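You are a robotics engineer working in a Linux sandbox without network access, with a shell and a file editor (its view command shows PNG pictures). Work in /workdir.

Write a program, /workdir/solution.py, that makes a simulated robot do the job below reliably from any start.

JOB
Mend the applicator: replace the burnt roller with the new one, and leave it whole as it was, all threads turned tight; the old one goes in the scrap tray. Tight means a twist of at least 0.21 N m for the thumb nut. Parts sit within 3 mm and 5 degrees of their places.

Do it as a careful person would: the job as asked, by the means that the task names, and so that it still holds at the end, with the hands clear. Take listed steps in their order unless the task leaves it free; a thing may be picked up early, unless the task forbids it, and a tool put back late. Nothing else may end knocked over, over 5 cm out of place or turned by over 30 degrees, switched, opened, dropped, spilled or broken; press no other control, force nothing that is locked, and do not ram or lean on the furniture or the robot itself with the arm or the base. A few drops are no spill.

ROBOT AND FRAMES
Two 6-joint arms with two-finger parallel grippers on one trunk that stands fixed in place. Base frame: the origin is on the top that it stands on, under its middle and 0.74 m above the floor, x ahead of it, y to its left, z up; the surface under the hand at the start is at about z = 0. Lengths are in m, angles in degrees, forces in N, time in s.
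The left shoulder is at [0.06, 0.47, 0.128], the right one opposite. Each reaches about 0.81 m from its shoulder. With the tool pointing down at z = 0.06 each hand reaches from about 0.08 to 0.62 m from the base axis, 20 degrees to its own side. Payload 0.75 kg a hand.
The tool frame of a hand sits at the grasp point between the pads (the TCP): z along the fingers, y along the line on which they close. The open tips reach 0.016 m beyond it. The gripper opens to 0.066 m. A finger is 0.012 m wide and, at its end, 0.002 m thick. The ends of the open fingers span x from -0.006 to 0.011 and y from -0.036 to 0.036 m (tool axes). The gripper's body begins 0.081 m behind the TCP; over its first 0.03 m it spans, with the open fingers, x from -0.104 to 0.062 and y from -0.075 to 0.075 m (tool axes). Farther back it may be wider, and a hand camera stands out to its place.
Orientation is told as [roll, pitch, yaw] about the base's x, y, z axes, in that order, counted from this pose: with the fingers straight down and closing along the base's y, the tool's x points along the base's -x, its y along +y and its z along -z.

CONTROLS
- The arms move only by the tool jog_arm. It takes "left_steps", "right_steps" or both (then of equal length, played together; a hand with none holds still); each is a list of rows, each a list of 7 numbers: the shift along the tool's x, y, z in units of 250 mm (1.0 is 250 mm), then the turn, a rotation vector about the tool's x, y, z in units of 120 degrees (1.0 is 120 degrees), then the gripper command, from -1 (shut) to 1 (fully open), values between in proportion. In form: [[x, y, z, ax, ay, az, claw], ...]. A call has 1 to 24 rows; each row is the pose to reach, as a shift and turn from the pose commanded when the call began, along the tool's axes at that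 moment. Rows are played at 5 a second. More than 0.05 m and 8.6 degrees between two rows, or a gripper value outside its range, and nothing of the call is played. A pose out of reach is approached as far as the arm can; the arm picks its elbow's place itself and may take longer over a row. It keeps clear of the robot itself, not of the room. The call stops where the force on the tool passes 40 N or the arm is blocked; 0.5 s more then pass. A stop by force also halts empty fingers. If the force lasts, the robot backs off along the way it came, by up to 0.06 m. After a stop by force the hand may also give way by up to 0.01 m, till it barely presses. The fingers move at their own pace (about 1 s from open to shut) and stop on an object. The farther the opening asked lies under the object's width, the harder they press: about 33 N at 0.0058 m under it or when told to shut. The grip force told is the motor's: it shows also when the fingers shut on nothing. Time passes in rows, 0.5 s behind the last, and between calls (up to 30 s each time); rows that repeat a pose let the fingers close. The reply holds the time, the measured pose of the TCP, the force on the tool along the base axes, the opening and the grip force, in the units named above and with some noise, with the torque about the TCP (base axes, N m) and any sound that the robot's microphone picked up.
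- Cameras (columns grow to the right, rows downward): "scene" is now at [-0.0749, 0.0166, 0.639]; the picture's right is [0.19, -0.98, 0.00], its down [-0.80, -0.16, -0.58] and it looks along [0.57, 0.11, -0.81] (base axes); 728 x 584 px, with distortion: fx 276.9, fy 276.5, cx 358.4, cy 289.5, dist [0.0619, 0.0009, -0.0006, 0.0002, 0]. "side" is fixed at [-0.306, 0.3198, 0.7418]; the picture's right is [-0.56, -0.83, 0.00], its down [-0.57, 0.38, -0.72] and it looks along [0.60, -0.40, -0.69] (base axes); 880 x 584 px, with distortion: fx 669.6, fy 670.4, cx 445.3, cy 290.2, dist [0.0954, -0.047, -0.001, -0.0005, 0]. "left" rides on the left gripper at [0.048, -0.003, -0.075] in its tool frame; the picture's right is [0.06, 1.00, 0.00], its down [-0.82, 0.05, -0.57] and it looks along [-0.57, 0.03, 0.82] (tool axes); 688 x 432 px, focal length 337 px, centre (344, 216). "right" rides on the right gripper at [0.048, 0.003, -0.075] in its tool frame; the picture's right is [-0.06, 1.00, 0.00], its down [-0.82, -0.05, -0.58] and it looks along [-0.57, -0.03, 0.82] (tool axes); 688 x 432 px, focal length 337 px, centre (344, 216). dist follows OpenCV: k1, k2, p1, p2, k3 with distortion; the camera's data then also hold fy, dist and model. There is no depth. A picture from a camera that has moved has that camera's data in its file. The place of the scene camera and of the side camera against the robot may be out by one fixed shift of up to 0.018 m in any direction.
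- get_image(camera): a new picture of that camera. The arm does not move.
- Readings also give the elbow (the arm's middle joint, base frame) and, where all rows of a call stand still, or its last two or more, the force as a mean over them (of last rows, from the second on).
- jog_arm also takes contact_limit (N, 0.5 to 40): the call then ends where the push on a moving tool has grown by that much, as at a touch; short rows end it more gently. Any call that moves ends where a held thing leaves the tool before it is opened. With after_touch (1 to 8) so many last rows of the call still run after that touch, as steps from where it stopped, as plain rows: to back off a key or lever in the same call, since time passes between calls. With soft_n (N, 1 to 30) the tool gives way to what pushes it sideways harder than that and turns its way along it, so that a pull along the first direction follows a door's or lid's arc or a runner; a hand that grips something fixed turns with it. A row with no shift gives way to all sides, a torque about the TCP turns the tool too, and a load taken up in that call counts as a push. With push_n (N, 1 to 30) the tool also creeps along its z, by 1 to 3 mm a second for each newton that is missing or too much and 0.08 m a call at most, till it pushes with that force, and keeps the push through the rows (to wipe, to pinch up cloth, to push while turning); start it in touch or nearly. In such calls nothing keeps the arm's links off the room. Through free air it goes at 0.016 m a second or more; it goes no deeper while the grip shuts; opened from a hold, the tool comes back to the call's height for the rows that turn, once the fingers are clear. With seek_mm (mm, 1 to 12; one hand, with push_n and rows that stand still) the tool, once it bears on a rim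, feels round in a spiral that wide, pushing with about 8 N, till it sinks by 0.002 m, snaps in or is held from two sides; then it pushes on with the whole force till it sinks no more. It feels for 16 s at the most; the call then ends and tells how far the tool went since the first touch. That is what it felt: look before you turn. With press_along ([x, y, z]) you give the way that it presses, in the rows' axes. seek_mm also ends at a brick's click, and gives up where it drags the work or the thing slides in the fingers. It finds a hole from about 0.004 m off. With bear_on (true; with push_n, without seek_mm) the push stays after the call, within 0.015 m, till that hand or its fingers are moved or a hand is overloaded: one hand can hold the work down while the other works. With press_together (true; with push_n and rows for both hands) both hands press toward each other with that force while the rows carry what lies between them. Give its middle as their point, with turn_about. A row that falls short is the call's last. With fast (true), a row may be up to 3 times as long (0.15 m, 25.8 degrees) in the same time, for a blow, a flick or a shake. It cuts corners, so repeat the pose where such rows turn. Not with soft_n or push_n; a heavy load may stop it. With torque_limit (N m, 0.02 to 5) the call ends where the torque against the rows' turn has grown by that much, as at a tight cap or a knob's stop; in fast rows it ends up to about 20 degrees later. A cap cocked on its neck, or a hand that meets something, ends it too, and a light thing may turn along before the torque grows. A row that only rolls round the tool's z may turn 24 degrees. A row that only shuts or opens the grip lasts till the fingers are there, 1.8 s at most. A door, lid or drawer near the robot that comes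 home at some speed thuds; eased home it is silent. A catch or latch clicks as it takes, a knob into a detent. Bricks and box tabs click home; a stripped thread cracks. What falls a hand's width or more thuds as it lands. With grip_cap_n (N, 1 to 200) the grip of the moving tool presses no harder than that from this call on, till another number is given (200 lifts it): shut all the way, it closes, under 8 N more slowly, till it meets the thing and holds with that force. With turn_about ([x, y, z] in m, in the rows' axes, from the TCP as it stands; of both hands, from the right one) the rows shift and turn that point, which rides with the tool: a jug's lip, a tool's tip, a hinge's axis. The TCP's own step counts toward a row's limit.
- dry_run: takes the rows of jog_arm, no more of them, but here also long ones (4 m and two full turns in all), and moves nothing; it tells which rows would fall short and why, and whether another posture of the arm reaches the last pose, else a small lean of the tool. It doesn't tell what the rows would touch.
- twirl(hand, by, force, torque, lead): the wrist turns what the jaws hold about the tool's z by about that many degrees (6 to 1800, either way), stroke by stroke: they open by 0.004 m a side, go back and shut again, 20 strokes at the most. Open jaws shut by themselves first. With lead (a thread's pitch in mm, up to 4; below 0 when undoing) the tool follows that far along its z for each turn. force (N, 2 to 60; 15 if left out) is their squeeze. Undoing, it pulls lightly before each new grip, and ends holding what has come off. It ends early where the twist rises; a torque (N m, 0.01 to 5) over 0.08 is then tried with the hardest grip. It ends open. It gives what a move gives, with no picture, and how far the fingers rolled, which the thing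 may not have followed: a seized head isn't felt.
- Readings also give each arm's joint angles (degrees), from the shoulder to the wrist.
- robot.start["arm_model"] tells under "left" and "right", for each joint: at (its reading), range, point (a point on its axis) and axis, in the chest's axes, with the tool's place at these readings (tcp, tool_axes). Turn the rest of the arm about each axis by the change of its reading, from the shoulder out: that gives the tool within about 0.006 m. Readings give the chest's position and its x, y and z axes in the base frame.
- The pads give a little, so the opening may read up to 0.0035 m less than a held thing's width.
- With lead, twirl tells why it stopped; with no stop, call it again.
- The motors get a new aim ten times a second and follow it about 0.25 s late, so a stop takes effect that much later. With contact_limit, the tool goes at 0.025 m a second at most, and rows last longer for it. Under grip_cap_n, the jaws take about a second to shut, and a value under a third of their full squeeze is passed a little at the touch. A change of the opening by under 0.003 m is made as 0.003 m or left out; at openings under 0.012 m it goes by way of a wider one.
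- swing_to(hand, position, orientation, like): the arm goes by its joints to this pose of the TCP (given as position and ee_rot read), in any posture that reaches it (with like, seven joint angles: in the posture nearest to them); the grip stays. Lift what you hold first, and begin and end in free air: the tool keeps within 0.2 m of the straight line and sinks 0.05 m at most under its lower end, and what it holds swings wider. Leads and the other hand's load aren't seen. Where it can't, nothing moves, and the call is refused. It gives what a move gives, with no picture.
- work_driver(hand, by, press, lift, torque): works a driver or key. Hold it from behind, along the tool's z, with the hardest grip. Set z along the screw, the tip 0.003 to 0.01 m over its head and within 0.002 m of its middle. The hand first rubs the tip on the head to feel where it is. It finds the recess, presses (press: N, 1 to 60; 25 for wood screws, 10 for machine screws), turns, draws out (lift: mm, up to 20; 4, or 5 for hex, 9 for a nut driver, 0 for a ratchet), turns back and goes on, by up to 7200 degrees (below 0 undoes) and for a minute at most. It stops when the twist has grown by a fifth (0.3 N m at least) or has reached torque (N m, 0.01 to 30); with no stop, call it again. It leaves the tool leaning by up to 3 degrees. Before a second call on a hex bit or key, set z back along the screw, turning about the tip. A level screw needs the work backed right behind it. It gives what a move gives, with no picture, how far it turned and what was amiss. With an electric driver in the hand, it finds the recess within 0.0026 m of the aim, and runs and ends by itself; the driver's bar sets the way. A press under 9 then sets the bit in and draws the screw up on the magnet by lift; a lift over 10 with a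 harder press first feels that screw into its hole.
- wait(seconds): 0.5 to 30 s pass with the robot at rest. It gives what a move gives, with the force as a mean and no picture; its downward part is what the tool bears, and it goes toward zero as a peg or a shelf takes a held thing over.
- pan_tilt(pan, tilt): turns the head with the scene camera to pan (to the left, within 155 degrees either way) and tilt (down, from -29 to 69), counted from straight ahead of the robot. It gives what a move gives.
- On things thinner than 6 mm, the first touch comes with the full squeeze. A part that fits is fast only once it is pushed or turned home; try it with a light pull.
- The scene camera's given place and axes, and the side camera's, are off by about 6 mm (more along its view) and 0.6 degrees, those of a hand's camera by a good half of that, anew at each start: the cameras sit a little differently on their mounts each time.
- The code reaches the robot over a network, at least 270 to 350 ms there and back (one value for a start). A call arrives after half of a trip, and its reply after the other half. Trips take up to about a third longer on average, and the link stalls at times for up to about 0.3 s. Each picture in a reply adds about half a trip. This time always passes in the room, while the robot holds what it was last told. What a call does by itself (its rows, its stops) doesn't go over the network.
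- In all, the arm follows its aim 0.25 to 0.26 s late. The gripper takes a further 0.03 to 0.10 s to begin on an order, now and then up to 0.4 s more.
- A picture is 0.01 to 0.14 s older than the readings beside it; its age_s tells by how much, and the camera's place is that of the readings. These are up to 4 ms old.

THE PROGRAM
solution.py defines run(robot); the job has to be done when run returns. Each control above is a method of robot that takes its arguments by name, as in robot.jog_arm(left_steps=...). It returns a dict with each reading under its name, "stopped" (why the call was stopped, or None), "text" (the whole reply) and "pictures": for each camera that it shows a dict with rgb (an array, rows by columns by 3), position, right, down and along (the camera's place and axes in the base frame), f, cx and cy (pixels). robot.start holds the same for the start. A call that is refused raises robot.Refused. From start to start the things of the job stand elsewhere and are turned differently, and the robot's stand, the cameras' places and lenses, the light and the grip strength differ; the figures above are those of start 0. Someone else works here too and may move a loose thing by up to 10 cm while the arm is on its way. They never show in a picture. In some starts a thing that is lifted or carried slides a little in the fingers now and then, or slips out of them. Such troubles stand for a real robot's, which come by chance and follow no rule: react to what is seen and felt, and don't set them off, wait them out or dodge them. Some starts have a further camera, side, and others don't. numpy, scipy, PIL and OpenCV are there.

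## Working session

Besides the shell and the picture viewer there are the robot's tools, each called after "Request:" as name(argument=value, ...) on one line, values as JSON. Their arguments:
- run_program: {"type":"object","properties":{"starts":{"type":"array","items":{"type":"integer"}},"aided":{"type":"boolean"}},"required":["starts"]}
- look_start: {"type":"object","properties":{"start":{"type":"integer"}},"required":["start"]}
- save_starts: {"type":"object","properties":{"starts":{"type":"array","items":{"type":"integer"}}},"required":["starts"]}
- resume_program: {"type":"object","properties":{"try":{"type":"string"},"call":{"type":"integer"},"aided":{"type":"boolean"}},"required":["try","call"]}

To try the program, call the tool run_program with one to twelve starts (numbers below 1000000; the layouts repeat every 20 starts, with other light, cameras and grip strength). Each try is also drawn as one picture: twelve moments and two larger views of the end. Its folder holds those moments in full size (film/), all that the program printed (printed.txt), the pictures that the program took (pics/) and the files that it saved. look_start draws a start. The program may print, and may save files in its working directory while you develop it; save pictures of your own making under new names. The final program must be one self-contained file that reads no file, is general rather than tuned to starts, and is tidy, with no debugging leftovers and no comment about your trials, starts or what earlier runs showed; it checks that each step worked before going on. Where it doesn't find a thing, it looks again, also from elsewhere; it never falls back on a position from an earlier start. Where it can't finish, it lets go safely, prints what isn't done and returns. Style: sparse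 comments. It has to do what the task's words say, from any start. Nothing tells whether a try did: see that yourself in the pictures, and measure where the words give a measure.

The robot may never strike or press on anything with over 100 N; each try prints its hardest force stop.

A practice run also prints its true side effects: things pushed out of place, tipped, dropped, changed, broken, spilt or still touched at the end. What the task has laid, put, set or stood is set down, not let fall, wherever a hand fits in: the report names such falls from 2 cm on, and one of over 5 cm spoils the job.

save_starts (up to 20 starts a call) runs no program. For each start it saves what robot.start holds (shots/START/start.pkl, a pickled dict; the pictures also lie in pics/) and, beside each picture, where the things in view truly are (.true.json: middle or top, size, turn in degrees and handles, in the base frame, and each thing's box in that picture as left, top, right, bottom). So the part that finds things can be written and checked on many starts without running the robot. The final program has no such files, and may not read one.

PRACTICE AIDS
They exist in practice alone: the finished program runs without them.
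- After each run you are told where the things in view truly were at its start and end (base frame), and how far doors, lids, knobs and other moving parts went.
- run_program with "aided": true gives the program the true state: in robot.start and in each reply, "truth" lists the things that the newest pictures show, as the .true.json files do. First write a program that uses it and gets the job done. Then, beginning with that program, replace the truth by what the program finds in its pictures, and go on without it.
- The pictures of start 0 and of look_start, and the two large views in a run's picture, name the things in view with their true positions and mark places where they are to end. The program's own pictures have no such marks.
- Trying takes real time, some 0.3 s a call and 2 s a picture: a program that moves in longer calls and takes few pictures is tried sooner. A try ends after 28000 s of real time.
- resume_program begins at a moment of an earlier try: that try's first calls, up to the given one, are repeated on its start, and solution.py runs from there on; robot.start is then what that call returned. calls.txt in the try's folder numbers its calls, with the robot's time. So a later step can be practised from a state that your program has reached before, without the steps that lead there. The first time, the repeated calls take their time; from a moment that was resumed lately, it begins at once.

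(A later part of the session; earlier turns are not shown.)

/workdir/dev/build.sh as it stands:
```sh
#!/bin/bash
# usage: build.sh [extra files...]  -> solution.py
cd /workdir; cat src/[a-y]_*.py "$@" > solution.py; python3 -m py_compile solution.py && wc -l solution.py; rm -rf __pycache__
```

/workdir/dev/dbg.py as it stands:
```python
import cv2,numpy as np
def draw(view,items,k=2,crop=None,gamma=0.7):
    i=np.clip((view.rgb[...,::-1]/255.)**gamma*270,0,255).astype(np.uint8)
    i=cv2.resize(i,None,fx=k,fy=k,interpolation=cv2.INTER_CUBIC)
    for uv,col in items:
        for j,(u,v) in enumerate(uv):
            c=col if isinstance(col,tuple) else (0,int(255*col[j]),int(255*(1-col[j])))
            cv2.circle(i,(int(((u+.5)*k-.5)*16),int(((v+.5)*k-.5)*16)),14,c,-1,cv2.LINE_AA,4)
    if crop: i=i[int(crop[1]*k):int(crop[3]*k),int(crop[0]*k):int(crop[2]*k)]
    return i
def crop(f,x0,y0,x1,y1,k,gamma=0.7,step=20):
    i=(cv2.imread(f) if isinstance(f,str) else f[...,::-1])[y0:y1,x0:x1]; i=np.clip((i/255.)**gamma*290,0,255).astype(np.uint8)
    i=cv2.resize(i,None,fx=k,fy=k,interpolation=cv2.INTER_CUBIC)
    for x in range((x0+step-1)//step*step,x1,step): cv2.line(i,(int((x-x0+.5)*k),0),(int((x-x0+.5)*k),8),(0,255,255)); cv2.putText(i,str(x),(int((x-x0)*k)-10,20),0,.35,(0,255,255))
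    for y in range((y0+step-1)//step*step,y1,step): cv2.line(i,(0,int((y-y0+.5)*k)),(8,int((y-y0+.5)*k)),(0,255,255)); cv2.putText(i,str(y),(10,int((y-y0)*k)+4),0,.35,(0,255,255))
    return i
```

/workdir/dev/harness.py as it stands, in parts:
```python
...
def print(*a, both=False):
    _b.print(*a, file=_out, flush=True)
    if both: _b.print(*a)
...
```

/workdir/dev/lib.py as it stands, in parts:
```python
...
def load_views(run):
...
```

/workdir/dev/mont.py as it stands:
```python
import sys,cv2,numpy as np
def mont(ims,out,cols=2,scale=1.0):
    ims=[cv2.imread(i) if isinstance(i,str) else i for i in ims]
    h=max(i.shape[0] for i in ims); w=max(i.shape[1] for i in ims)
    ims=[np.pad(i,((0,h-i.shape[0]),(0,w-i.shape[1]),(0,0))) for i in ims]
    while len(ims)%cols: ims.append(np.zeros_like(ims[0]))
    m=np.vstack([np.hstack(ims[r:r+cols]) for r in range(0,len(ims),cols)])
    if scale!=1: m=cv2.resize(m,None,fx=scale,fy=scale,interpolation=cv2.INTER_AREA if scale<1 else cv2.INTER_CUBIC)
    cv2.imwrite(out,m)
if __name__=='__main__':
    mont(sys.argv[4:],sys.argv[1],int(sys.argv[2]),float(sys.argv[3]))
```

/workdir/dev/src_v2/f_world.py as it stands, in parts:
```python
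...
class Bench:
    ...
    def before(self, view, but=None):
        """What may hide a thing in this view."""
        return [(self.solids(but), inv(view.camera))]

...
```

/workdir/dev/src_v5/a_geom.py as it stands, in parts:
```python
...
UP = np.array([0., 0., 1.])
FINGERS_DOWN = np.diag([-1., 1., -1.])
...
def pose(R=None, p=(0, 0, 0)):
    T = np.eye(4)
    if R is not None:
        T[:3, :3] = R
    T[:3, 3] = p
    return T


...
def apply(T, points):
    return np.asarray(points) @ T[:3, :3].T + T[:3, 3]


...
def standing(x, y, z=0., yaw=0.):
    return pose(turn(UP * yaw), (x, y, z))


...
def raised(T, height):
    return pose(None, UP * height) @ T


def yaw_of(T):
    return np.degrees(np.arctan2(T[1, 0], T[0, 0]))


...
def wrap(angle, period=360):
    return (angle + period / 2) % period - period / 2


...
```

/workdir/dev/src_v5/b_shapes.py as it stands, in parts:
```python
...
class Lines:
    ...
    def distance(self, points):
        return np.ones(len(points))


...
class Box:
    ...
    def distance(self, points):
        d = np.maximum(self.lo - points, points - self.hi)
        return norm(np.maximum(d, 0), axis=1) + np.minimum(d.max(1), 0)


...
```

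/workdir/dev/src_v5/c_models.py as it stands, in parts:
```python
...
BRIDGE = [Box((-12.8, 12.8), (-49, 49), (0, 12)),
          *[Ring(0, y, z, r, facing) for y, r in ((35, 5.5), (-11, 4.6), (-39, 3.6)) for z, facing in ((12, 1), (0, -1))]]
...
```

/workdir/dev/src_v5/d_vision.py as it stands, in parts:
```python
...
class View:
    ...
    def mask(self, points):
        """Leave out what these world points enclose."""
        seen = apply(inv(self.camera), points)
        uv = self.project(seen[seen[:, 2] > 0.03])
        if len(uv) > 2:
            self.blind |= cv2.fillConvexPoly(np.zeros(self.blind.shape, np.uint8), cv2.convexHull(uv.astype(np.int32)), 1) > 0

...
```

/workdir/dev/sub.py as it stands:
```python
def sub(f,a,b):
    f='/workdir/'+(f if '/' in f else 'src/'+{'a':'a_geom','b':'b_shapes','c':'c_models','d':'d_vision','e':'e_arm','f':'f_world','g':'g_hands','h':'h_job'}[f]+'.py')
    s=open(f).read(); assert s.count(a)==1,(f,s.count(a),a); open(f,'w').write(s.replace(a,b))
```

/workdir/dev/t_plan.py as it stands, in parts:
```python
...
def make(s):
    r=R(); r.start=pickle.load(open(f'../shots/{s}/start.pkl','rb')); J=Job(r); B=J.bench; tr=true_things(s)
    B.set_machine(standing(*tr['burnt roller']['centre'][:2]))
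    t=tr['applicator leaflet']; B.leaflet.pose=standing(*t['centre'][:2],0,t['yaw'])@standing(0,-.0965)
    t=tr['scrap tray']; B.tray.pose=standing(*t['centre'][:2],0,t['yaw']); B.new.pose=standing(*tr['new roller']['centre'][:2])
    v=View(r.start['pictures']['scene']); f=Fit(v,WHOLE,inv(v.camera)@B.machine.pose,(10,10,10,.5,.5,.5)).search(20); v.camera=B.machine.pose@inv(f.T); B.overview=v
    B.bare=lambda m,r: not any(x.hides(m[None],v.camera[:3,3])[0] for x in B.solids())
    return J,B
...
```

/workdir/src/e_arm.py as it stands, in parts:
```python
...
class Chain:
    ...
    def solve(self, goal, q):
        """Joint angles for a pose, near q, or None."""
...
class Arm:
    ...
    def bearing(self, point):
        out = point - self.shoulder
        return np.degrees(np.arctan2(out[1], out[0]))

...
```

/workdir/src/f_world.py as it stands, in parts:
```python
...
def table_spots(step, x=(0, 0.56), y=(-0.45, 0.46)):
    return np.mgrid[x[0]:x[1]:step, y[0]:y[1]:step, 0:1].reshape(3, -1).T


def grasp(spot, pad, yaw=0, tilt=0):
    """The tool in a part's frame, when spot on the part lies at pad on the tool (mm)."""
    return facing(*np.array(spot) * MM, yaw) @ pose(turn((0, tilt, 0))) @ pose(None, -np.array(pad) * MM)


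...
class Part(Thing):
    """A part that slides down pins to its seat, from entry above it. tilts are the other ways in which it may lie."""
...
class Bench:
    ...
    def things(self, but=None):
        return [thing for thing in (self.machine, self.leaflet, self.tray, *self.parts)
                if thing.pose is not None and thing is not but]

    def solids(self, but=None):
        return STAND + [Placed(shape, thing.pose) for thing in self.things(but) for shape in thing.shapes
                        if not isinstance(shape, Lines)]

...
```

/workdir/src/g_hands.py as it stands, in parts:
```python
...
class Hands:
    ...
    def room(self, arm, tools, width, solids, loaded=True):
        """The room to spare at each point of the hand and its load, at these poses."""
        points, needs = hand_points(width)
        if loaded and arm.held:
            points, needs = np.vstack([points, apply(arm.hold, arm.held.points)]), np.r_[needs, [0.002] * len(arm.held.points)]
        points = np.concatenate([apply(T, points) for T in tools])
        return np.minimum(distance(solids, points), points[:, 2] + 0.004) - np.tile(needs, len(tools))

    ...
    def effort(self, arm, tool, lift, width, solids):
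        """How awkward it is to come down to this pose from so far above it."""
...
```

```bash
cd /workdir && grep "^==\|^!!\|find\|news\|spot\|plan\|heard\|grip w" runs/029_start100002/detail.txt | sed -n '/#12[0-9]/,/#36[0-9]/p' | cut -c1-215 | head -130
```

```text
   #124 left grip w 34.6 F 32.8 at [289.9 6.8 71.6 | yaw 104.9 lean 9.9]
!! #125 Trouble in follow: the burnt roller slipped from the fingers
== #125 t=281 recover 
== #127 t=285 search burnt roller
  #130 news []
== #130 t=291 look_for burnt roller
== #133 t=297 scrap 
== #133 t=297 fetch burnt roller
  plan burnt roller ('left', 'tilt 0', '[288.0 6.9 71.2 | yaw 60.1 lean 0.2]', '[172.0 182.2 41.0 | yaw 130.6 lean 0.0]')
== #135 t=303 take left burnt roller
   #142 left grip w 35.6 F 33.4 at [288.2 7.0 71.4 | yaw 59.9 lean 0.2]
  #146 spot scrap tray q 0.76 n 102 x [-1.6 -2.6 -0.6 -0.6 -0.1  0.5] [169.1 181.3 -2.4 | yaw 56.0 lean 0.7] [-1.29  0.78 -0.  ] true [0.159, 0.186] z [0.0, 0.03] yaw -124.0 tilt 0
== #146 t=327 set_down left
== #155 t=341 let_go left
  #158 spot burnt roller q 0.43 n 197 x [-0.2  0.3  1.4 -0.2  0.1 -0. ] [168.8 181.5 5.4 | yaw -49.0 lean 0.2] [-1.06  0.37  0.35] true [0.161, 0.184] z [0.004, 0.056] yaw -20.0 tilt 0
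== #158 t=345 mount new roller
== #158 t=345 fetch new roller
  plan new roller None
== #160 t=348 park new roller
  plan new roller None
  plan new roller None
  plan new roller None
  plan new roller None
  plan new roller None
  plan new roller None
  plan new roller None
  plan new roller None
  plan new roller None
  plan new roller None
  plan new roller None
  plan new roller None
  plan new roller None
  plan new roller None
  plan new roller None
  plan new roller None
  plan new roller None
  plan new roller None
  plan new roller None
  plan new roller None
!! #160 Trouble in park: no hand can move the new roller
== #160 t=348 recover 
== #160 t=348 search new roller
  #161 news [[387.0, -289.0, 20.0], [353.0, -273.0, 20.0], [295.0, 6.0, 20.0], [161.0, 164.0, 20.0]]
== #161 t=348 look_for new roller
  #164 find new roller: none
== #164 t=367 look_for new roller
  #167 find new roller q 0.41 n 86 x [-1.3  1.1  3.5 -0.   0.   0.8] [307.9 -9.2 115.5 | yaw -179.2 lean 90.0] [282. -10. 116.] true [0.351, -0.275] z [0.0, 0.052] yaw 15.0 tilt 0
== #167 t=373 look_for new roller
  #171 find new roller q 0.54 n 38 x [-1.3  5.5 -1.1 -0.  -0.   8.9] [297.1 11.1 111.0 | yaw -31.3 lean 90.0] [275.  24. 111.] true [0.351, -0.275] z [0.0, 0.052] yaw 15.0 tilt 0
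== #171 t=388 park new roller
  plan new roller ('left', 'tilt 40', '[267.2 29.1 118.8 | yaw 148.9 lean 50.0]', '[290.0 307.8 34.9 | yaw -90.0 lean 40.0]')
== #171 t=388 take left new roller
!! #175 Trouble in spot: the new roller is not where it was
== #175 t=402 recover 
== #176 t=405 search new roller
  #178 news [[386.0, -290.0, 20.0], [351.0, -274.0, 20.0], [292.0, 1.0, 20.0], [161.0, 165.0, 20.0]]
== #178 t=408 look_for new roller
  #181 find new roller: none
== #181 t=415 look_for new roller
  #184 find new roller q 0.39 n 71 x [-1.6  0.9  1.1  0.   0.  -4.5] [293.7 56.4 49.1 | yaw 95.6 lean 90.0] [296.  31.  49.] true [0.351, -0.275] z [0.0, 0.052] yaw 15.0 tilt 0
== #184 t=422 look_for new roller
  #187 find new roller q 0.47 n 78 x [-1.6  1.9 -1.1  4.7  1.4 -7.8] [296.3 10.3 52.5 | yaw 102.6 lean 85.1] [295.  36.  55.] true [0.351, -0.275] z [0.0, 0.052] yaw 15.0 tilt 0
== #187 t=430 park new roller
  plan new roller None
  plan new roller None
  plan new roller None
  plan new roller None
  plan new roller None
  plan new roller None
  plan new roller None
  plan new roller None
  plan new roller None
  plan new roller None
  plan new roller None
  plan new roller None
  plan new roller ('left', 'tilt 90', '[295.6 32.6 62.4 | yaw 92.2 lean 5.0]', '[322.3 268.1 26.0 | yaw 140.0 lean 0.0]')
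== #187 t=430 take left new roller
  #190 spot new roller q 0.34 n 101 x [-19.3  -2.7  -0.   -0.    0.   -3. ] [275.7 7.6 52.5 | yaw 99.6 lean 85.2] [-0.31  0.04 -0.02] true [0.351, -0.275] z [0.0, 0.052] yaw 15.0 tilt 0
  #192 spot new roller q 0.33 n 102 x [-1.5  4.3  1.  -0.  -0.   0.6] [274.4 12.0 53.5 | yaw 100.3 lean 85.2] [-0.35  0.04 -0.02] true [0.351, -0.275] z [0.0, 0.052] yaw 15.0 tilt 0
   #197 left grip w 0.0 F 24.3 at [279.9 37.3 63.8 | yaw 90.5 lean 5.1]
!! #197 Trouble in take: the fingers missed the new roller
== #197 t=453 recover 
== #199 t=457 search new roller
  #201 news []
== #201 t=461 look_for new roller
  #204 find new roller q 0.51 n 67 x [-1.8  4.5  7.5  5.8  0.6 -1.5] [292.2 60.2 58.4 | yaw 95.4 lean 95.8] [294.  34.  56.] true [0.351, -0.275] z [0.0, 0.052] yaw 15.0 tilt 0
== #204 t=468 look_for new roller
  #207 find new roller q 0.53 n 110 x [-1.9  2.9 -0.7 10.6  2.7 -5.5] [291.9 62.0 59.2 | yaw 101.4 lean 100.9] [294.  37.  54.] true [0.351, -0.275] z [0.0, 0.052] yaw 15.0 tilt 0
== #207 t=476 park new roller
  plan new roller None
  plan new roller None
  plan new roller None
  plan new roller None
  plan new roller None
  plan new roller None
  plan new roller None
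  plan new roller None
  plan new roller None
  plan new roller None
  plan new roller None
  plan new roller None
  plan new roller ('left', 'tilt 90', '[292.8 32.0 61.4 | yaw 95.2 lean 17.5]', '[322.3 268.1 26.0 | yaw 140.0 lean 0.0]')
== #207 t=476 take left new roller
  #210 spot new roller q 0.45 n 98 x [-1.1 -1.7  1.6  0.   0.  -0.8] [291.2 60.4 60.9 | yaw 100.6 lean 100.9] [-0.54  0.02 -0.04] true [0.351, -0.275] z [0.0, 0.052] yaw 15.0 tilt 0
  #212 spot new roller q 0.43 n 112 x [-0.9  2.3 -0.6  0.1  0.   0.6] [290.0 62.6 60.3 | yaw 101.1 lean 101.1] [-0.6   0.03 -0.04] true [0.351, -0.275] z [0.0, 0.052] yaw 15.0 tilt 0
   #217 left grip w 3.5 F 33.1 at [292.5 31.9 62.6 | yaw 94.9 lean 17.8]
!! #217 Trouble in take: the fingers missed the new roller
== #217 t=499 recover 
== #219 t=503 search new roller
  #221 news []
== #221 t=508 look_for new roller
  #224 find new roller q 0.38 n 73 x [-3.7  3.3 -0.7  0.   0.  -2.9] [301.5 4.1 46.3 | yaw 97.1 lean 90.0] [298.  30.  46.] true [0.351, -0.275] z [0.0, 0.052] yaw 15.0 tilt 0
== #224 t=514 look_for new roller
  #227 find new roller: none
  #227 find new roller q 0.43 n 36 x [-1.6 -0.9 -0.2 -0.  -0.  -0.4] [233.3 59.2 46.8 | yaw -20.5 lean 90.0] [258.  50.  47.] true [0.351, -0.275] z [0.0, 0.052] yaw 15.0 tilt 0
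== #227 t=522 look_for new roller
  #230 find new roller q 0.50 n 87 x [ 2.1  1.7  3.8 -7.3  2.   7.9] [290.2 3.2 62.9 | yaw -101.1 lean 97.5] [291.  29.  60.] true [0.351, -0.275] z [0.0, 0.052] yaw 15.0 tilt 0
== #230 t=534 look_for new roller
  #233 find new roller q 0.41 n 99 x [-0.8  2.8  4.3 -9.2  0.7  0.7] [292.2 58.6 57.9 | yaw -94.2 lean 80.8] [291.  33.  62.] true [0.351, -0.275] z [0.0, 0.052] yaw 15.0 tilt 0
== #233 t=542 park new roller
  plan new roller ('right', 'tilt 50', '[290.2 20.9 67.9 | yaw 86.8 lean 30.8]', '[140.0 -3.9 38.8 | yaw -90.0 lean 50.0]')
== #233 t=542 take right new roller
!! #238 Trouble in spot: the new roller is not where it was
== #238 t=560 recover 
== #239 t=562 search new roller
  #242 news []
== #242 t=570 look_for new roller
  #245 find new roller q 0.41 n 94 x [-0.7  0.9  1.3 -0.   0.1  0.3] [303.2 1.8 114.3 | yaw -179.7 lean 89.9] [277.   2. 114.] true [0.351, -0.275] z [0.0, 0.052] yaw 15.0 tilt 0
== #245 t=576 look_for new roller
  #248 find new roller q 0.50 n 103 x [ 2.   1.4  2.3 -8.1  1.4  4.4] [290.7 3.9 56.3 | yaw -97.5 lean 98.1] [292.  30.  53.] true [0.351, -0.275] z [0.0, 0.052] yaw 15.0 tilt 0
```

```bash
cd /workdir && grep "^==\|^!!\|find\|news\|spot\|plan\|heard\|grip w\|floor" runs/029_start100002/detail.txt | sed -n '1,/#124/p' | grep -v "grip w" | cut -c1-215; grep "find\|^==\|^!!" runs/029_start100002/detail.txt | sed -n '/#311/,/mount bridge/p' | cut -c1-215; cd dev; python3 - <<'E'
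from lib import *
V={v.n:v for v in load_views('029_start100002') if v.n in (5,161,164,181,114,91,92,93,113,115)}
print(V.keys())
a=V[5].rgb[100:532,20:708]; b=V[161].rgb[100:532,20:708]
cv2.imwrite('/tmp/a.png',np.vstack([np.hstack([a,b]),np.hstack([V[164].rgb,V[181].rgb])])[...,::-1])
E
```

```text
== #0 t=0 survey 
  #5 find applicator q 0.61 n 356 x [ 4.5  1.5 -6.7 -0.1 -0.1  0.1] [292.6 18.5 -6.7 | yaw 0.1 lean 0.1] [293.  18.  -7.] true 
  #5 find leaflet q 0.93 n 110 x [  2.  -12.7  -1.9   0.3  -0.2   6.6] [486.3 103.1 -1.9 | yaw -90.4 lean 0.4] [486. 103.  -2.] true 
  #5 find scrap tray q 0.68 n 66 x [ 4.7  2.1 -1.9 -0.  -0.  -4.5] [174.2 193.8 -1.9 | yaw 55.5 lean 0.0] [174. 194.  -2.] true [0.159, 0.186] z [0.0, 0.03] yaw -124.0 tilt 0
  #5 find new roller q 0.52 n 46 x [ 3.6 -3.   0.3  0.  -0.  -0. ] [500.4 11.8 0.3 | yaw -0.0 lean 0.0] [500.  12.  26.] true [0.325, -0.265] z [0.0, 0.052] yaw 16.0 tilt 0
== #5 t=9 unscrew 
== #66 t=169 park thumb nut
  plan thumb nut ('right', 'tilt 0', '[288.8 -35.6 126.8 | yaw -90.1 lean 0.1]', '[170.0 -180.0 20.0 | yaw -105.0 lean 0.0]')
== #66 t=169 take right thumb nut
== #76 t=190 set_down right
  #78 floor (56, np.float64(0.9824561403508771))
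== #85 t=204 let_go right
  #88 spot thumb nut q 0.66 n 100 x [0.3 1.4 1.1 0.  0.1 0. ] [170.2 -178.6 1.1 | yaw 75.0 lean 0.1] [-1.64 -0.06 -0.17] true [0.162, -0.179] z [0.0, 0.02] yaw 124.0 tilt 0
== #88 t=208 park bridge
  plan bridge ('right', 'tilt 0', '[288.5 -10.1 104.6 | yaw -90.0 lean 0.2]', '[297.4 -257.2 18.0 | yaw -120.0 lean 0.0]')
== #88 t=208 take right bridge
== #97 t=225 set_down right
  #99 floor (29, np.float64(0.8666666666666667))
== #106 t=240 let_go right
  #109 spot bridge q 0.85 n 127 x [-0.6  0.4  0.7 -0.2  0.1 -0. ] [289.4 -269.6 0.7 | yaw -30.0 lean 0.2] [-0.59  0.21  0.62] true [0.281, -0.27] z [0.0, 0.012] yaw -120.0 tilt 0
== #109 t=244 scrap 
== #109 t=244 fetch burnt roller
  plan burnt roller ('left', 'tilt 10', '[288.8 8.1 71.4 | yaw 105.0 lean 9.8]', '[170.8 183.8 41.3 | yaw 115.5 lean 10.0]')
== #111 t=248 take left burnt roller
!! #311 Trouble in take: the fingers missed the new roller
== #311 t=751 recover 
== #313 t=755 search new roller
== #316 t=763 look_for new roller
  #319 find new roller q 0.54 n 85 x [ 0.3  1.2  5.3 -0.9  0.2  7.7] [291.9 59.7 61.9 | yaw -99.6 lean 89.1] [292.  34.  62.] true [0.351, -0.275] z [0.0, 0.052] yaw 15.0 tilt 0
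== #319 t=769 look_for new roller
  #322 find new roller q 0.53 n 121 x [-2.5  4.2 -1.3 10.7  2.1 -3.6] [292.3 62.4 59.5 | yaw 99.2 lean 100.9] [295.  37.  55.] true [0.351, -0.275] z [0.0, 0.052] yaw 15.0 tilt 0
== #322 t=777 park new roller
== #322 t=777 take left new roller
!! #325 Trouble in spot: the new roller is not where it was
== #325 t=787 recover 
== #326 t=789 search new roller
== #328 t=794 look_for new roller
  #331 find new roller q 0.41 n 81 x [-2.   1.3  0.2 -0.  -0.  -9.3] [300.1 53.1 47.2 | yaw -89.3 lean 90.0] [300.  27.  47.] true [0.351, -0.275] z [0.0, 0.052] yaw 15.0 tilt 0
== #331 t=800 look_for new roller
  #334 find new roller: none
== #334 t=808 look_for new roller
  #337 find new roller: none
== #337 t=815 look_for new roller
  #340 find new roller: none
== #340 t=824 look_for new roller
  #343 find new roller: none
== #343 t=831 look_for new roller
  #346 find new roller: none
  #346 find new roller q 0.50 n 53 x [ 0.8 -0.5  0.1 -0.   0.   0. ] [360.2 -274.0 0.1 | yaw 0.0 lean 0.0] [ 360. -274.   26.] true [0.351, -0.275] z [0.0, 0.052] yaw 15.0 tilt 0
== #346 t=837 look_for new roller
  #350 find new roller q 0.59 n 126 x [ 1.1 -0.2 -0.6 -0.2 -0.1 -0. ] [358.8 -276.3 -0.6 | yaw -0.0 lean 0.2] [ 359. -276.   25.] true [0.351, -0.275] z [0.0, 0.052] yaw 15.0 tilt 0
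== #350 t=856 look_for new roller
  #353 find new roller q 0.56 n 188 x [-0.1 -0.1  0.8 -0.3  0.1  0. ] [359.0 -276.3 0.8 | yaw 0.0 lean 0.3] [ 359. -276.   27.] true [0.351, -0.275] z [0.0, 0.052] yaw 15.0 tilt 0
== #353 t=862 mount new roller
== #353 t=862 fetch new roller
== #355 t=868 take right new roller
== #396 t=932 let_go right
== #399 t=936 mount bridge
!! #311 Trouble in take: the fingers missed the new roller
!! #325 Trouble in spot: the new roller is not where it was
dict_keys([5, 91, 113, 115, 161, 164, 181])[ WARN:0@3.146] global loadsave.cpp:1063 imwrite_ Unsupported depth image for selected encoder is fallbacked to CV_8U.
```

View /tmp/a.png

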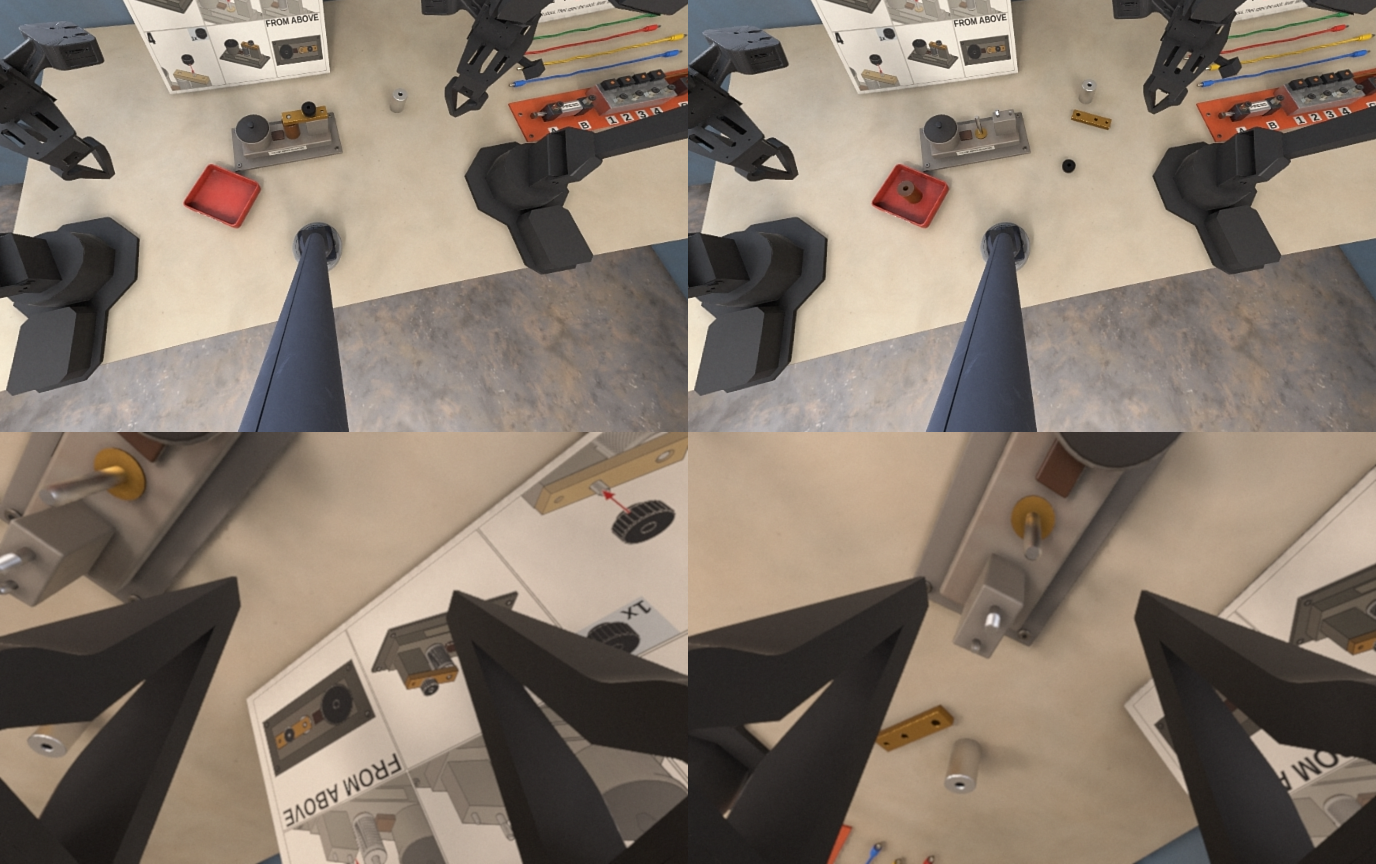

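```bash
cd /workdir/dev && cat > t_inner.py <<'E'
from t_plan import *
J,B=make(3); arm=J.arms[1]
T=standing(.191,-.361,0,-61)
for yaw in (90,-90):
  for tilt in (0,10,-10,20,-20,40,-40):
    tool=T@grasp((0,-9,6),(3.3,0,12),yaw,tilt)
    near=None
    wrist = apply(tool, -0.2 * UP); bearing = arm.bearing(wrist)
    near = np.array([-arm.side * bearing, 20, 60, 0, 100, 0]); near[5] = -arm.side * wrap(bearing - yaw_of(tool @ pose(FINGERS_DOWN)))
    q=arm.chain.solve(tool,near)
    print(yaw,tilt,None if q is None else q.round(0),J.room(arm,[tool,raised(tool,.06)],.046,B.solids(B.bridge)).min().round(3),round(J.effort(arm,tool,.06,.046,B.solids(B.bridge)),2))
print(arm.chain.range)
E
python3 t_inner.py
```

```text
90 0 [ 40. -20. 155.   0.  45.  11.] 0.005 inf
90 10 [ 38. -12. 149.   2.  53.   8.] 0.004 0.5
90 -10 [ 43. -28. 161.  -4.  37.  17.] 0.004 inf
90 20 [ 37.  -4. 143.   3.  61.   6.] 0.004 1.14
90 -20 [ 49. -36. 168. -13.  30.  30.] -0.006 inf
90 40 [ 35.  12. 132.   4.  76.   4.] 0.003 3.69
90 -40 [ 81. -46. 180. -61.  35. 100.] -0.043 inf
-90 0 [  41.  -22.  156.   -0.   45. -168.] -0.022 inf
-90 10 [  44.  -30.  163.   -4.   38. -162.] -0.046 inf
-90 -10 [  38.  -13.  150.    2.   53. -172.] -0.001 inf
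-90 20 [  50.  -38.  169.  -14.   31. -148.] -0.069 inf
-90 -20 [  37.   -5.  144.    3.   61. -174.] 0.003 inf
-90 40 [ 87. -45. 181. -62.  38. -73.] -0.068 inf
-90 -40 [  35.   11.  133.    4.   76. -176.] 0.003 inf
[[-175.  175.]
 [-104.   70.]
 [   2.  178.]
 [-175.  175.]
 [-105.  126.]
 [-175.  175.]]
```

```bash
cd /workdir/dev && python3 - <<'E'
from sub import sub
sub('e',"""        margin = np.array([5, 3, 22, 5, 3, 5]) + spare
        return q if (q > self.chain.range[:, 0] + margin).all() and (q < self.chain.range[:, 1] - margin).all() else None
""","""        low, high = (self.chain.range + MARGINS).T
        return q if (q > low + spare).all() and (q < high - spare).all() else None
""")
sub('e',"OPEN = 0.066\n","MARGINS = [(5, -5), (3, -3), (22, -14), (5, -5), (3, -3), (5, -5)]  # kept from the ends of the joints' ranges\nOPEN = 0.066\n")
sub('f',"for tilt in (20, -20, 40, -50)]\n    grasps += [grasp((0, 0, 11)","for tilt in (26, -26, 40, -50)]\n    grasps += [grasp((0, 0, 11)")
sub('f',"""    part = Part('bridge', BRIDGE, [(-1.6, 0.4), (0.03, 0.4), (0.27, 1.1)], 0.56, 0.05, (0, -0.035, 0.087), 0.026, 0.0257,
                [grasp((0, -9, 6), (3.3, 0, 12), yaw) for yaw in (90, -90)], (90,), range(0, 360, 15))
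""","""    grasps = [grasp((0, -9, 6), (3.3, 0, 12), yaw, tilt) for tilt in (0, 26, -26, 40, -40) for yaw in (90, -90)]
    part = Part('bridge', BRIDGE, [(-1.6, 0.4), (0.03, 0.4), (0.27, 1.1)], 0.56, 0.05,
                (0, -0.035, 0.087), 0.026, 0.0257, grasps, tilts=(90,), yaws=range(0, 360, 15))
""")
# aloft
sub('f',"""        self.pose, self.last_seen, self.seated = None, None, False
        self.before""","""        self.pose, self.last_seen, self.seated = None, None, False
        self.aloft = False  # whether it was last known above the table, and so may have come to rest on something
        self.before""")
sub('f',"""        if self.pose is not None and self.before is not None:
            self.before.mask(apply(self.pose, self.points))
""","""        if self.pose is not None:
            self.aloft = apply(self.pose, self.points)[:, 2].min() > 0.003
            if self.before is not None:
                self.before.mask(apply(self.pose, self.points))
""")
sub('e',"part.last_seen = self.tool[:3, 3]","part.last_seen, part.aloft = self.tool[:3, 3], True")
sub('f',"""        if not thing.may_have_fallen:
            return table_spots""","""        if not thing.aloft:
            return table_spots""")
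sub('g',"""        thing.before = None
        raise""","""        thing.before, thing.aloft = None, thing.may_have_fallen
        raise""")
sub('f',"""            if not fallen:
                return True
""","""            if thing not in self.parts:
                return True
""")
sub('g',"""            for thing, spots, spread in ((bench.leaflet, table_spots(0.15, (0.3, 0.7)), 0.09),
                                         (bench.tray, table_spots(0.1), 0.06), (bench.new, table_spots(0.06), 0.036)):
""","""            for thing, spots, spread in ((bench.leaflet, table_spots(0.15, (0.3, 0.7)), 0.09), (bench.tray, table_spots(0.1), 0.06)):
""")
sub('g',"if len(bench.things()) == 7:","if bench.leaflet.pose is not None and bench.tray.pose is not None:")
E
cat > t_reach.py <<'E'
from t_plan import *
J,B=make(int(sys.argv[1])); part={'b':B.bridge,'n':B.nut,'r':B.new}[sys.argv[2]]
part.seated=False
B.leaflet.pose=None
if part is not B.new: B.new.pose=None
for x in np.arange(.56,-.05,-.04):
    line='%5.2f '%x
    for y in np.arange(.52,-.53,-.04):
        worst=0; solids=B.solids(part)
        if distance(solids,np.array([[x,y,.005]]))[0]<0.03: line+='##'; continue
        n=0
        for yaw in (range(0,180,30) if part is B.bridge else (0,)):
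            T=standing(x,y,0,yaw)
            if distance(solids,apply(T,part.points)).min()<0.01: continue
            ok=any(np.isfinite(J.effort(a,T@s@g,.06,part.opening,solids)) for g in part.grasps for a in J.arms for s in part.spins[:24:2])
            n+=not ok
        line+=' .' if n==0 else ' %d'%n
    print(line)
E
(OMP_NUM_THREADS=1 python3 t_reach.py 3 b > /tmp/p1 & OMP_NUM_THREADS=1 python3 t_reach.py 3 n > /tmp/p2; wait; cat /tmp/p1 /tmp/p2)
```

```text
 0.56  . . . . . . . . . 1 1 2 2 2 2 2 1 1 . . . . . . . . .
 0.52  . . . . . . . . . . . 1 . . . 1 . . . . . . . . . . .
 0.48  . . . . . . . . . . . . . . . . . . . . . . . . . . .
 0.44  . . . . . . . . . . . . . . . . . . . . . . . . . . .
 0.40  . . . . . . . . . . . . . . . . . . . . . . . . . . .
 0.36  . . . . . . . . . . . . . . . . . . . . . . . . . . .
 0.32  . . . . . . .## . . . . . . . . . . . . . . . . . . .
 0.28  . . . . . .######## . . . . . . . . . . . . . . . . .
 0.24  . . . . .########################## . . . . . . . . .
 0.20  .#### . .########################## . . . . . .#### .
 0.16 ######## . . .###################### . . . . .########
 0.12 ########## . . .## .################ . . . .##########
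 0.08 ########## . . . . . . . . 1 . . . . . . . .##########
 0.04 ########## . . . . . . 2###### 1 . . . . . .##########
-0.00 ########## . . . . . . 1###### 1 . . . . . .##########
-0.04 ######## 1 . . . . . . .###### . . . . . . . 1########
 0.56  . . . . . . . . . . . . . . . . . . . . . . . . . . .
 0.52  . . . . . . . . . . . . . . . . . . . . . . . . . . .
 0.48  . . . . . . . . . . . . . . . . . . . . . . . . . . .
 0.44  . . . . . . . . . . . . . . . . . . . . . . . . . . .
 0.40  . . . . . . . . . . . . . . . . . . . . . . . . . . .
 0.36  . . . . . . . . . . . . . . . . . . . . . . . . . . .
 0.32  . . . . . . .## . . . . . . . . . . . . . . . . . . .
 0.28  . . . . . .######## . . . . . . . . . . . . . . . . .
 0.24  . . . . .########################## . . . . . . . . .
 0.20  .#### . .########################## . . . . . .#### .
 0.16 ######## . . .###################### . . . . .########
 0.12 ########## . . .## .################ . . . .##########
 0.08 ########## . . . . . . . . 1 . . . . . . . .##########
 0.04 ########## . . . . . . .###### . . . . . . .##########
-0.00 ########## . . . . . . .###### . . . . . . .##########
-0.04 ######## . . . . . . . .###### . . . . . . . .########
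```

```bash
cd /workdir && dev/build.sh dev/harness.py
```

```text
1822 solution.py
```

Request:
run_program(starts=[100002,100003,100008,100009,100010,100011,100012,100013], aided=true)

```text
start 100002: the program ran to its end; ended at 661 s after 327 calls; force stops 0; side effects: none; picture: runs/030_start100002/film.png
truly, at the start (base frame, m): new roller middle [0.325, -0.265, 0.026], turned 16.0 degrees; bearing bridge middle [0.28, -0.025, 0.093], turned -90.0 degrees; thumb nut middle [0.28, -0.036, 0.109], turned -90.0 degrees; burnt roller middle [0.28, 0.01, 0.06], turned -90.0 degrees; scrap tray top [0.159, 0.186, 0.004], turned -124.0 degrees; applicator leaflet middle [0.567, 0.093, 0.133], turned -91.0 degrees; scrap tray middle [0.159, 0.186, 0.015], turned -124.0 degrees
truly, at the end (base frame, m): new roller middle [0.28, 0.01, 0.06], turned 47.0 degrees; bearing bridge middle [0.28, -0.025, 0.093], turned -90.0 degrees; thumb nut middle [0.28, -0.036, 0.109], turned 159.0 degrees; burnt roller middle [0.162, 0.183, 0.03], turned -79.0 degrees; scrap tray top [0.159, 0.186, 0.004], turned -124.0 degrees; scrap tray middle [0.159, 0.186, 0.015], turned -124.0 degrees

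calls 327 pictures 48 cpu 33 time 660.7 MB 380 sys 1

start 100003: the program ran to its end; ended at 676 s after 358 calls; force stops 0; side effects: none; picture: runs/030_start100003/film.png
truly, at the start (base frame, m): new roller middle [0.298, -0.224, 0.026], turned -58.0 degrees; bearing bridge middle [0.18, -0.075, 0.093], turned -90.0 degrees; thumb nut middle [0.18, -0.086, 0.109], turned -90.0 degrees; burnt roller middle [0.18, -0.04, 0.06], turned -90.0 degrees; scrap tray top [0.228, 0.222, 0.004], turned -122.0 degrees; applicator leaflet middle [0.472, -0.036, 0.133], turned -92.0 degrees; scrap tray middle [0.228, 0.222, 0.015], turned -122.0 degrees
truly, at the end (base frame, m): new roller middle [0.18, -0.04, 0.06], turned -15.0 degrees; bearing bridge middle [0.18, -0.075, 0.093], turned -90.0 degrees; thumb nut middle [0.18, -0.086, 0.109], turned 42.0 degrees; burnt roller middle [0.231, 0.22, 0.03], turned -62.0 degrees; scrap tray top [0.228, 0.222, 0.004], turned -122.0 degrees; scrap tray middle [0.228, 0.222, 0.015], turned -122.0 degrees; applicator leaflet middle [0.472, -0.036, 0.133], turned -92.0 degrees

calls 358 pictures 48 cpu 33 time 675.6 MB 380 sys 1

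start 100008: the program ran to its end; ended at 669 s after 336 calls; force stops 0; side effects: none; picture: runs/030_start100008/film.png
truly, at the start (base frame, m): new roller middle [0.209, -0.2, 0.026], turned 129.0 degrees; bearing bridge middle [0.28, -0.075, 0.093], turned -90.0 degrees; thumb nut middle [0.28, -0.086, 0.109], turned -90.0 degrees; burnt roller middle [0.28, -0.04, 0.06], turned -90.0 degrees; scrap tray top [0.255, 0.204, 0.004], turned -77.0 degrees; applicator leaflet middle [0.539, 0.036, 0.133], turned -70.0 degrees; scrap tray middle [0.255, 0.204, 0.015], turned -77.0 degrees
truly, at the end (base frame, m): new roller middle [0.28, -0.04, 0.06], turned 165.0 degrees; bearing bridge middle [0.28, -0.075, 0.093], turned -90.0 degrees; thumb nut middle [0.28, -0.086, 0.109], turned -27.0 degrees; burnt roller middle [0.254, 0.199, 0.03], turned -47.0 degrees; scrap tray top [0.255, 0.204, 0.004], turned -77.0 degrees; scrap tray middle [0.255, 0.204, 0.015], turned -77.0 degrees

calls 336 pictures 47 cpu 32 time 668.7 MB 380 sys 1

start 100009: the program ran to its end; ended at 663 s after 340 calls; force stops 0; side effects: none; picture: runs/030_start100009/film.png
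truly, at the start (base frame, m): new roller middle [0.339, 0.062, 0.026], turned 139.0 degrees; bearing bridge middle [0.23, -0.075, 0.093], turned -90.0 degrees; thumb nut middle [0.23, -0.086, 0.109], turned -90.0 degrees; burnt roller middle [0.23, -0.04, 0.06], turned -90.0 degrees; scrap tray top [0.32, 0.237, 0.004], turned -119.0 degrees; scrap tray middle [0.32, 0.237, 0.015], turned -119.0 degrees; applicator leaflet middle [0.542, 0.085, 0.133], turned -94.0 degrees
truly, at the end (base frame, m): new roller middle [0.23, -0.04, 0.06], turned 110.0 degrees; bearing bridge middle [0.23, -0.075, 0.093], turned -90.0 degrees; thumb nut middle [0.23, -0.086, 0.109], turned 160.0 degrees; burnt roller middle [0.324, 0.234, 0.03], turned -59.0 degrees; scrap tray top [0.32, 0.237, 0.004], turned -119.0 degrees; scrap tray middle [0.32, 0.237, 0.015], turned -119.0 degrees

calls 340 pictures 48 cpu 34 time 662.3 MB 377 sys 1

start 100010: the program ran to its end; ended at 702 s after 356 calls; force stops 0; side effects: none; picture: runs/030_start100010/film.png
truly, at the start (base frame, m): new roller middle [0.097, -0.004, 0.026], turned 153.0 degrees; bearing bridge middle [0.28, -0.025, 0.093], turned -90.0 degrees; thumb nut middle [0.28, -0.036, 0.109], turned -90.0 degrees; burnt roller middle [0.28, 0.01, 0.06], turned -90.0 degrees; scrap tray top [0.34, 0.311, 0.004], turned -77.0 degrees; scrap tray middle [0.34, 0.311, 0.015], turned -77.0 degrees; applicator leaflet middle [0.562, 0.008, 0.133], turned -86.0 degrees
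truly, at the end (base frame, m): new roller middle [0.28, 0.01, 0.06], turned 140.0 degrees; bearing bridge middle [0.28, -0.025, 0.093], turned -90.0 degrees; thumb nut middle [0.28, -0.036, 0.109], turned 14.0 degrees; burnt roller middle [0.342, 0.306, 0.03], turned -32.0 degrees; scrap tray top [0.341, 0.311, 0.004], turned -77.0 degrees; scrap tray middle [0.341, 0.311, 0.015], turned -77.0 degrees

calls 356 pictures 51 cpu 35 time 701.8 MB 379 sys 1

start 100011: the program ran to its end; ended at 740 s after 382 calls; force stops 0; side effects: none; picture: runs/030_start100011/film.png
truly, at the start (base frame, m): new roller middle [0.349, -0.231, 0.026], turned -160.0 degrees; bearing bridge middle [0.23, -0.075, 0.093], turned -90.0 degrees; thumb nut middle [0.23, -0.086, 0.109], turned -90.0 degrees; burnt roller middle [0.23, -0.04, 0.06], turned -90.0 degrees; scrap tray top [0.206, 0.249, 0.004], turned -76.0 degrees; applicator leaflet middle [0.469, 0.041, 0.133], turned -95.0 degrees; scrap tray middle [0.206, 0.249, 0.015], turned -76.0 degrees
truly, at the end (base frame, m): new roller middle [0.23, -0.04, 0.06], turned -135.0 degrees; bearing bridge middle [0.23, -0.075, 0.093], turned -90.0 degrees; thumb nut middle [0.23, -0.086, 0.109], turned 10.0 degrees; burnt roller middle [0.205, 0.244, 0.03], turned 0.0 degrees; scrap tray top [0.206, 0.249, 0.004], turned -76.0 degrees; scrap tray middle [0.206, 0.249, 0.015], turned -76.0 degrees; applicator leaflet middle [0.469, 0.041, 0.133], turned -95.0 degrees
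!! #144 Trouble in follow: the burnt roller slipped from the fingers
calls 382 pictures 56 cpu 39 time 739.8 MB 379 sys 1

start 100012: the program ran to its end; ended at 706 s after 356 calls; force stops 0; side effects: none; picture: runs/030_start100012/film.png
truly, at the start (base frame, m): new roller middle [0.124, -0.061, 0.026], turned 85.0 degrees; bearing bridge middle [0.28, -0.075, 0.093], turned -90.0 degrees; thumb nut middle [0.28, -0.086, 0.109], turned -90.0 degrees; burnt roller middle [0.28, -0.04, 0.06], turned -90.0 degrees; scrap tray top [0.285, 0.223, 0.004], turned -98.0 degrees; applicator leaflet middle [0.545, 0.016, 0.133], turned -97.0 degrees; scrap tray middle [0.285, 0.223, 0.015], turned -98.0 degrees
truly, at the end (base frame, m): new roller middle [0.28, -0.04, 0.06], turned 75.0 degrees; bearing bridge middle [0.28, -0.075, 0.093], turned -90.0 degrees; thumb nut middle [0.28, -0.086, 0.109], turned 11.0 degrees; burnt roller middle [0.287, 0.219, 0.03], turned -53.0 degrees; scrap tray top [0.285, 0.222, 0.004], turned -98.0 degrees; scrap tray middle [0.285, 0.222, 0.015], turned -98.0 degrees

calls 356 pictures 48 cpu 34 time 704.8 MB 380 sys 1

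start 100013: the program ran to its end; ended at 660 s after 330 calls; force stops 0; side effects: none; picture: runs/030_start100013/film.png
truly, at the start (base frame, m): new roller middle [0.038, -0.13, 0.026], turned 144.0 degrees; bearing bridge middle [0.28, -0.075, 0.093], turned -90.0 degrees; thumb nut middle [0.28, -0.086, 0.109], turned -90.0 degrees; burnt roller middle [0.28, -0.04, 0.06], turned -90.0 degrees; scrap tray top [0.356, 0.253, 0.004], turned -67.0 degrees; scrap tray middle [0.356, 0.253, 0.015], turned -67.0 degrees; applicator leaflet middle [0.559, -0.139, 0.133], turned -83.0 degrees
truly, at the end (base frame, m): new roller middle [0.28, -0.04, 0.06], turned 162.0 degrees; bearing bridge middle [0.28, -0.075, 0.093], turned -90.0 degrees; thumb nut middle [0.28, -0.086, 0.109], turned 166.0 degrees; burnt roller middle [0.357, 0.25, 0.03], turned -37.0 degrees; scrap tray top [0.356, 0.253, 0.004], turned -67.0 degrees; scrap tray middle [0.356, 0.253, 0.015], turned -67.0 degrees

calls 330 pictures 52 cpu 40 time 660.1 MB 407 sys 1
```

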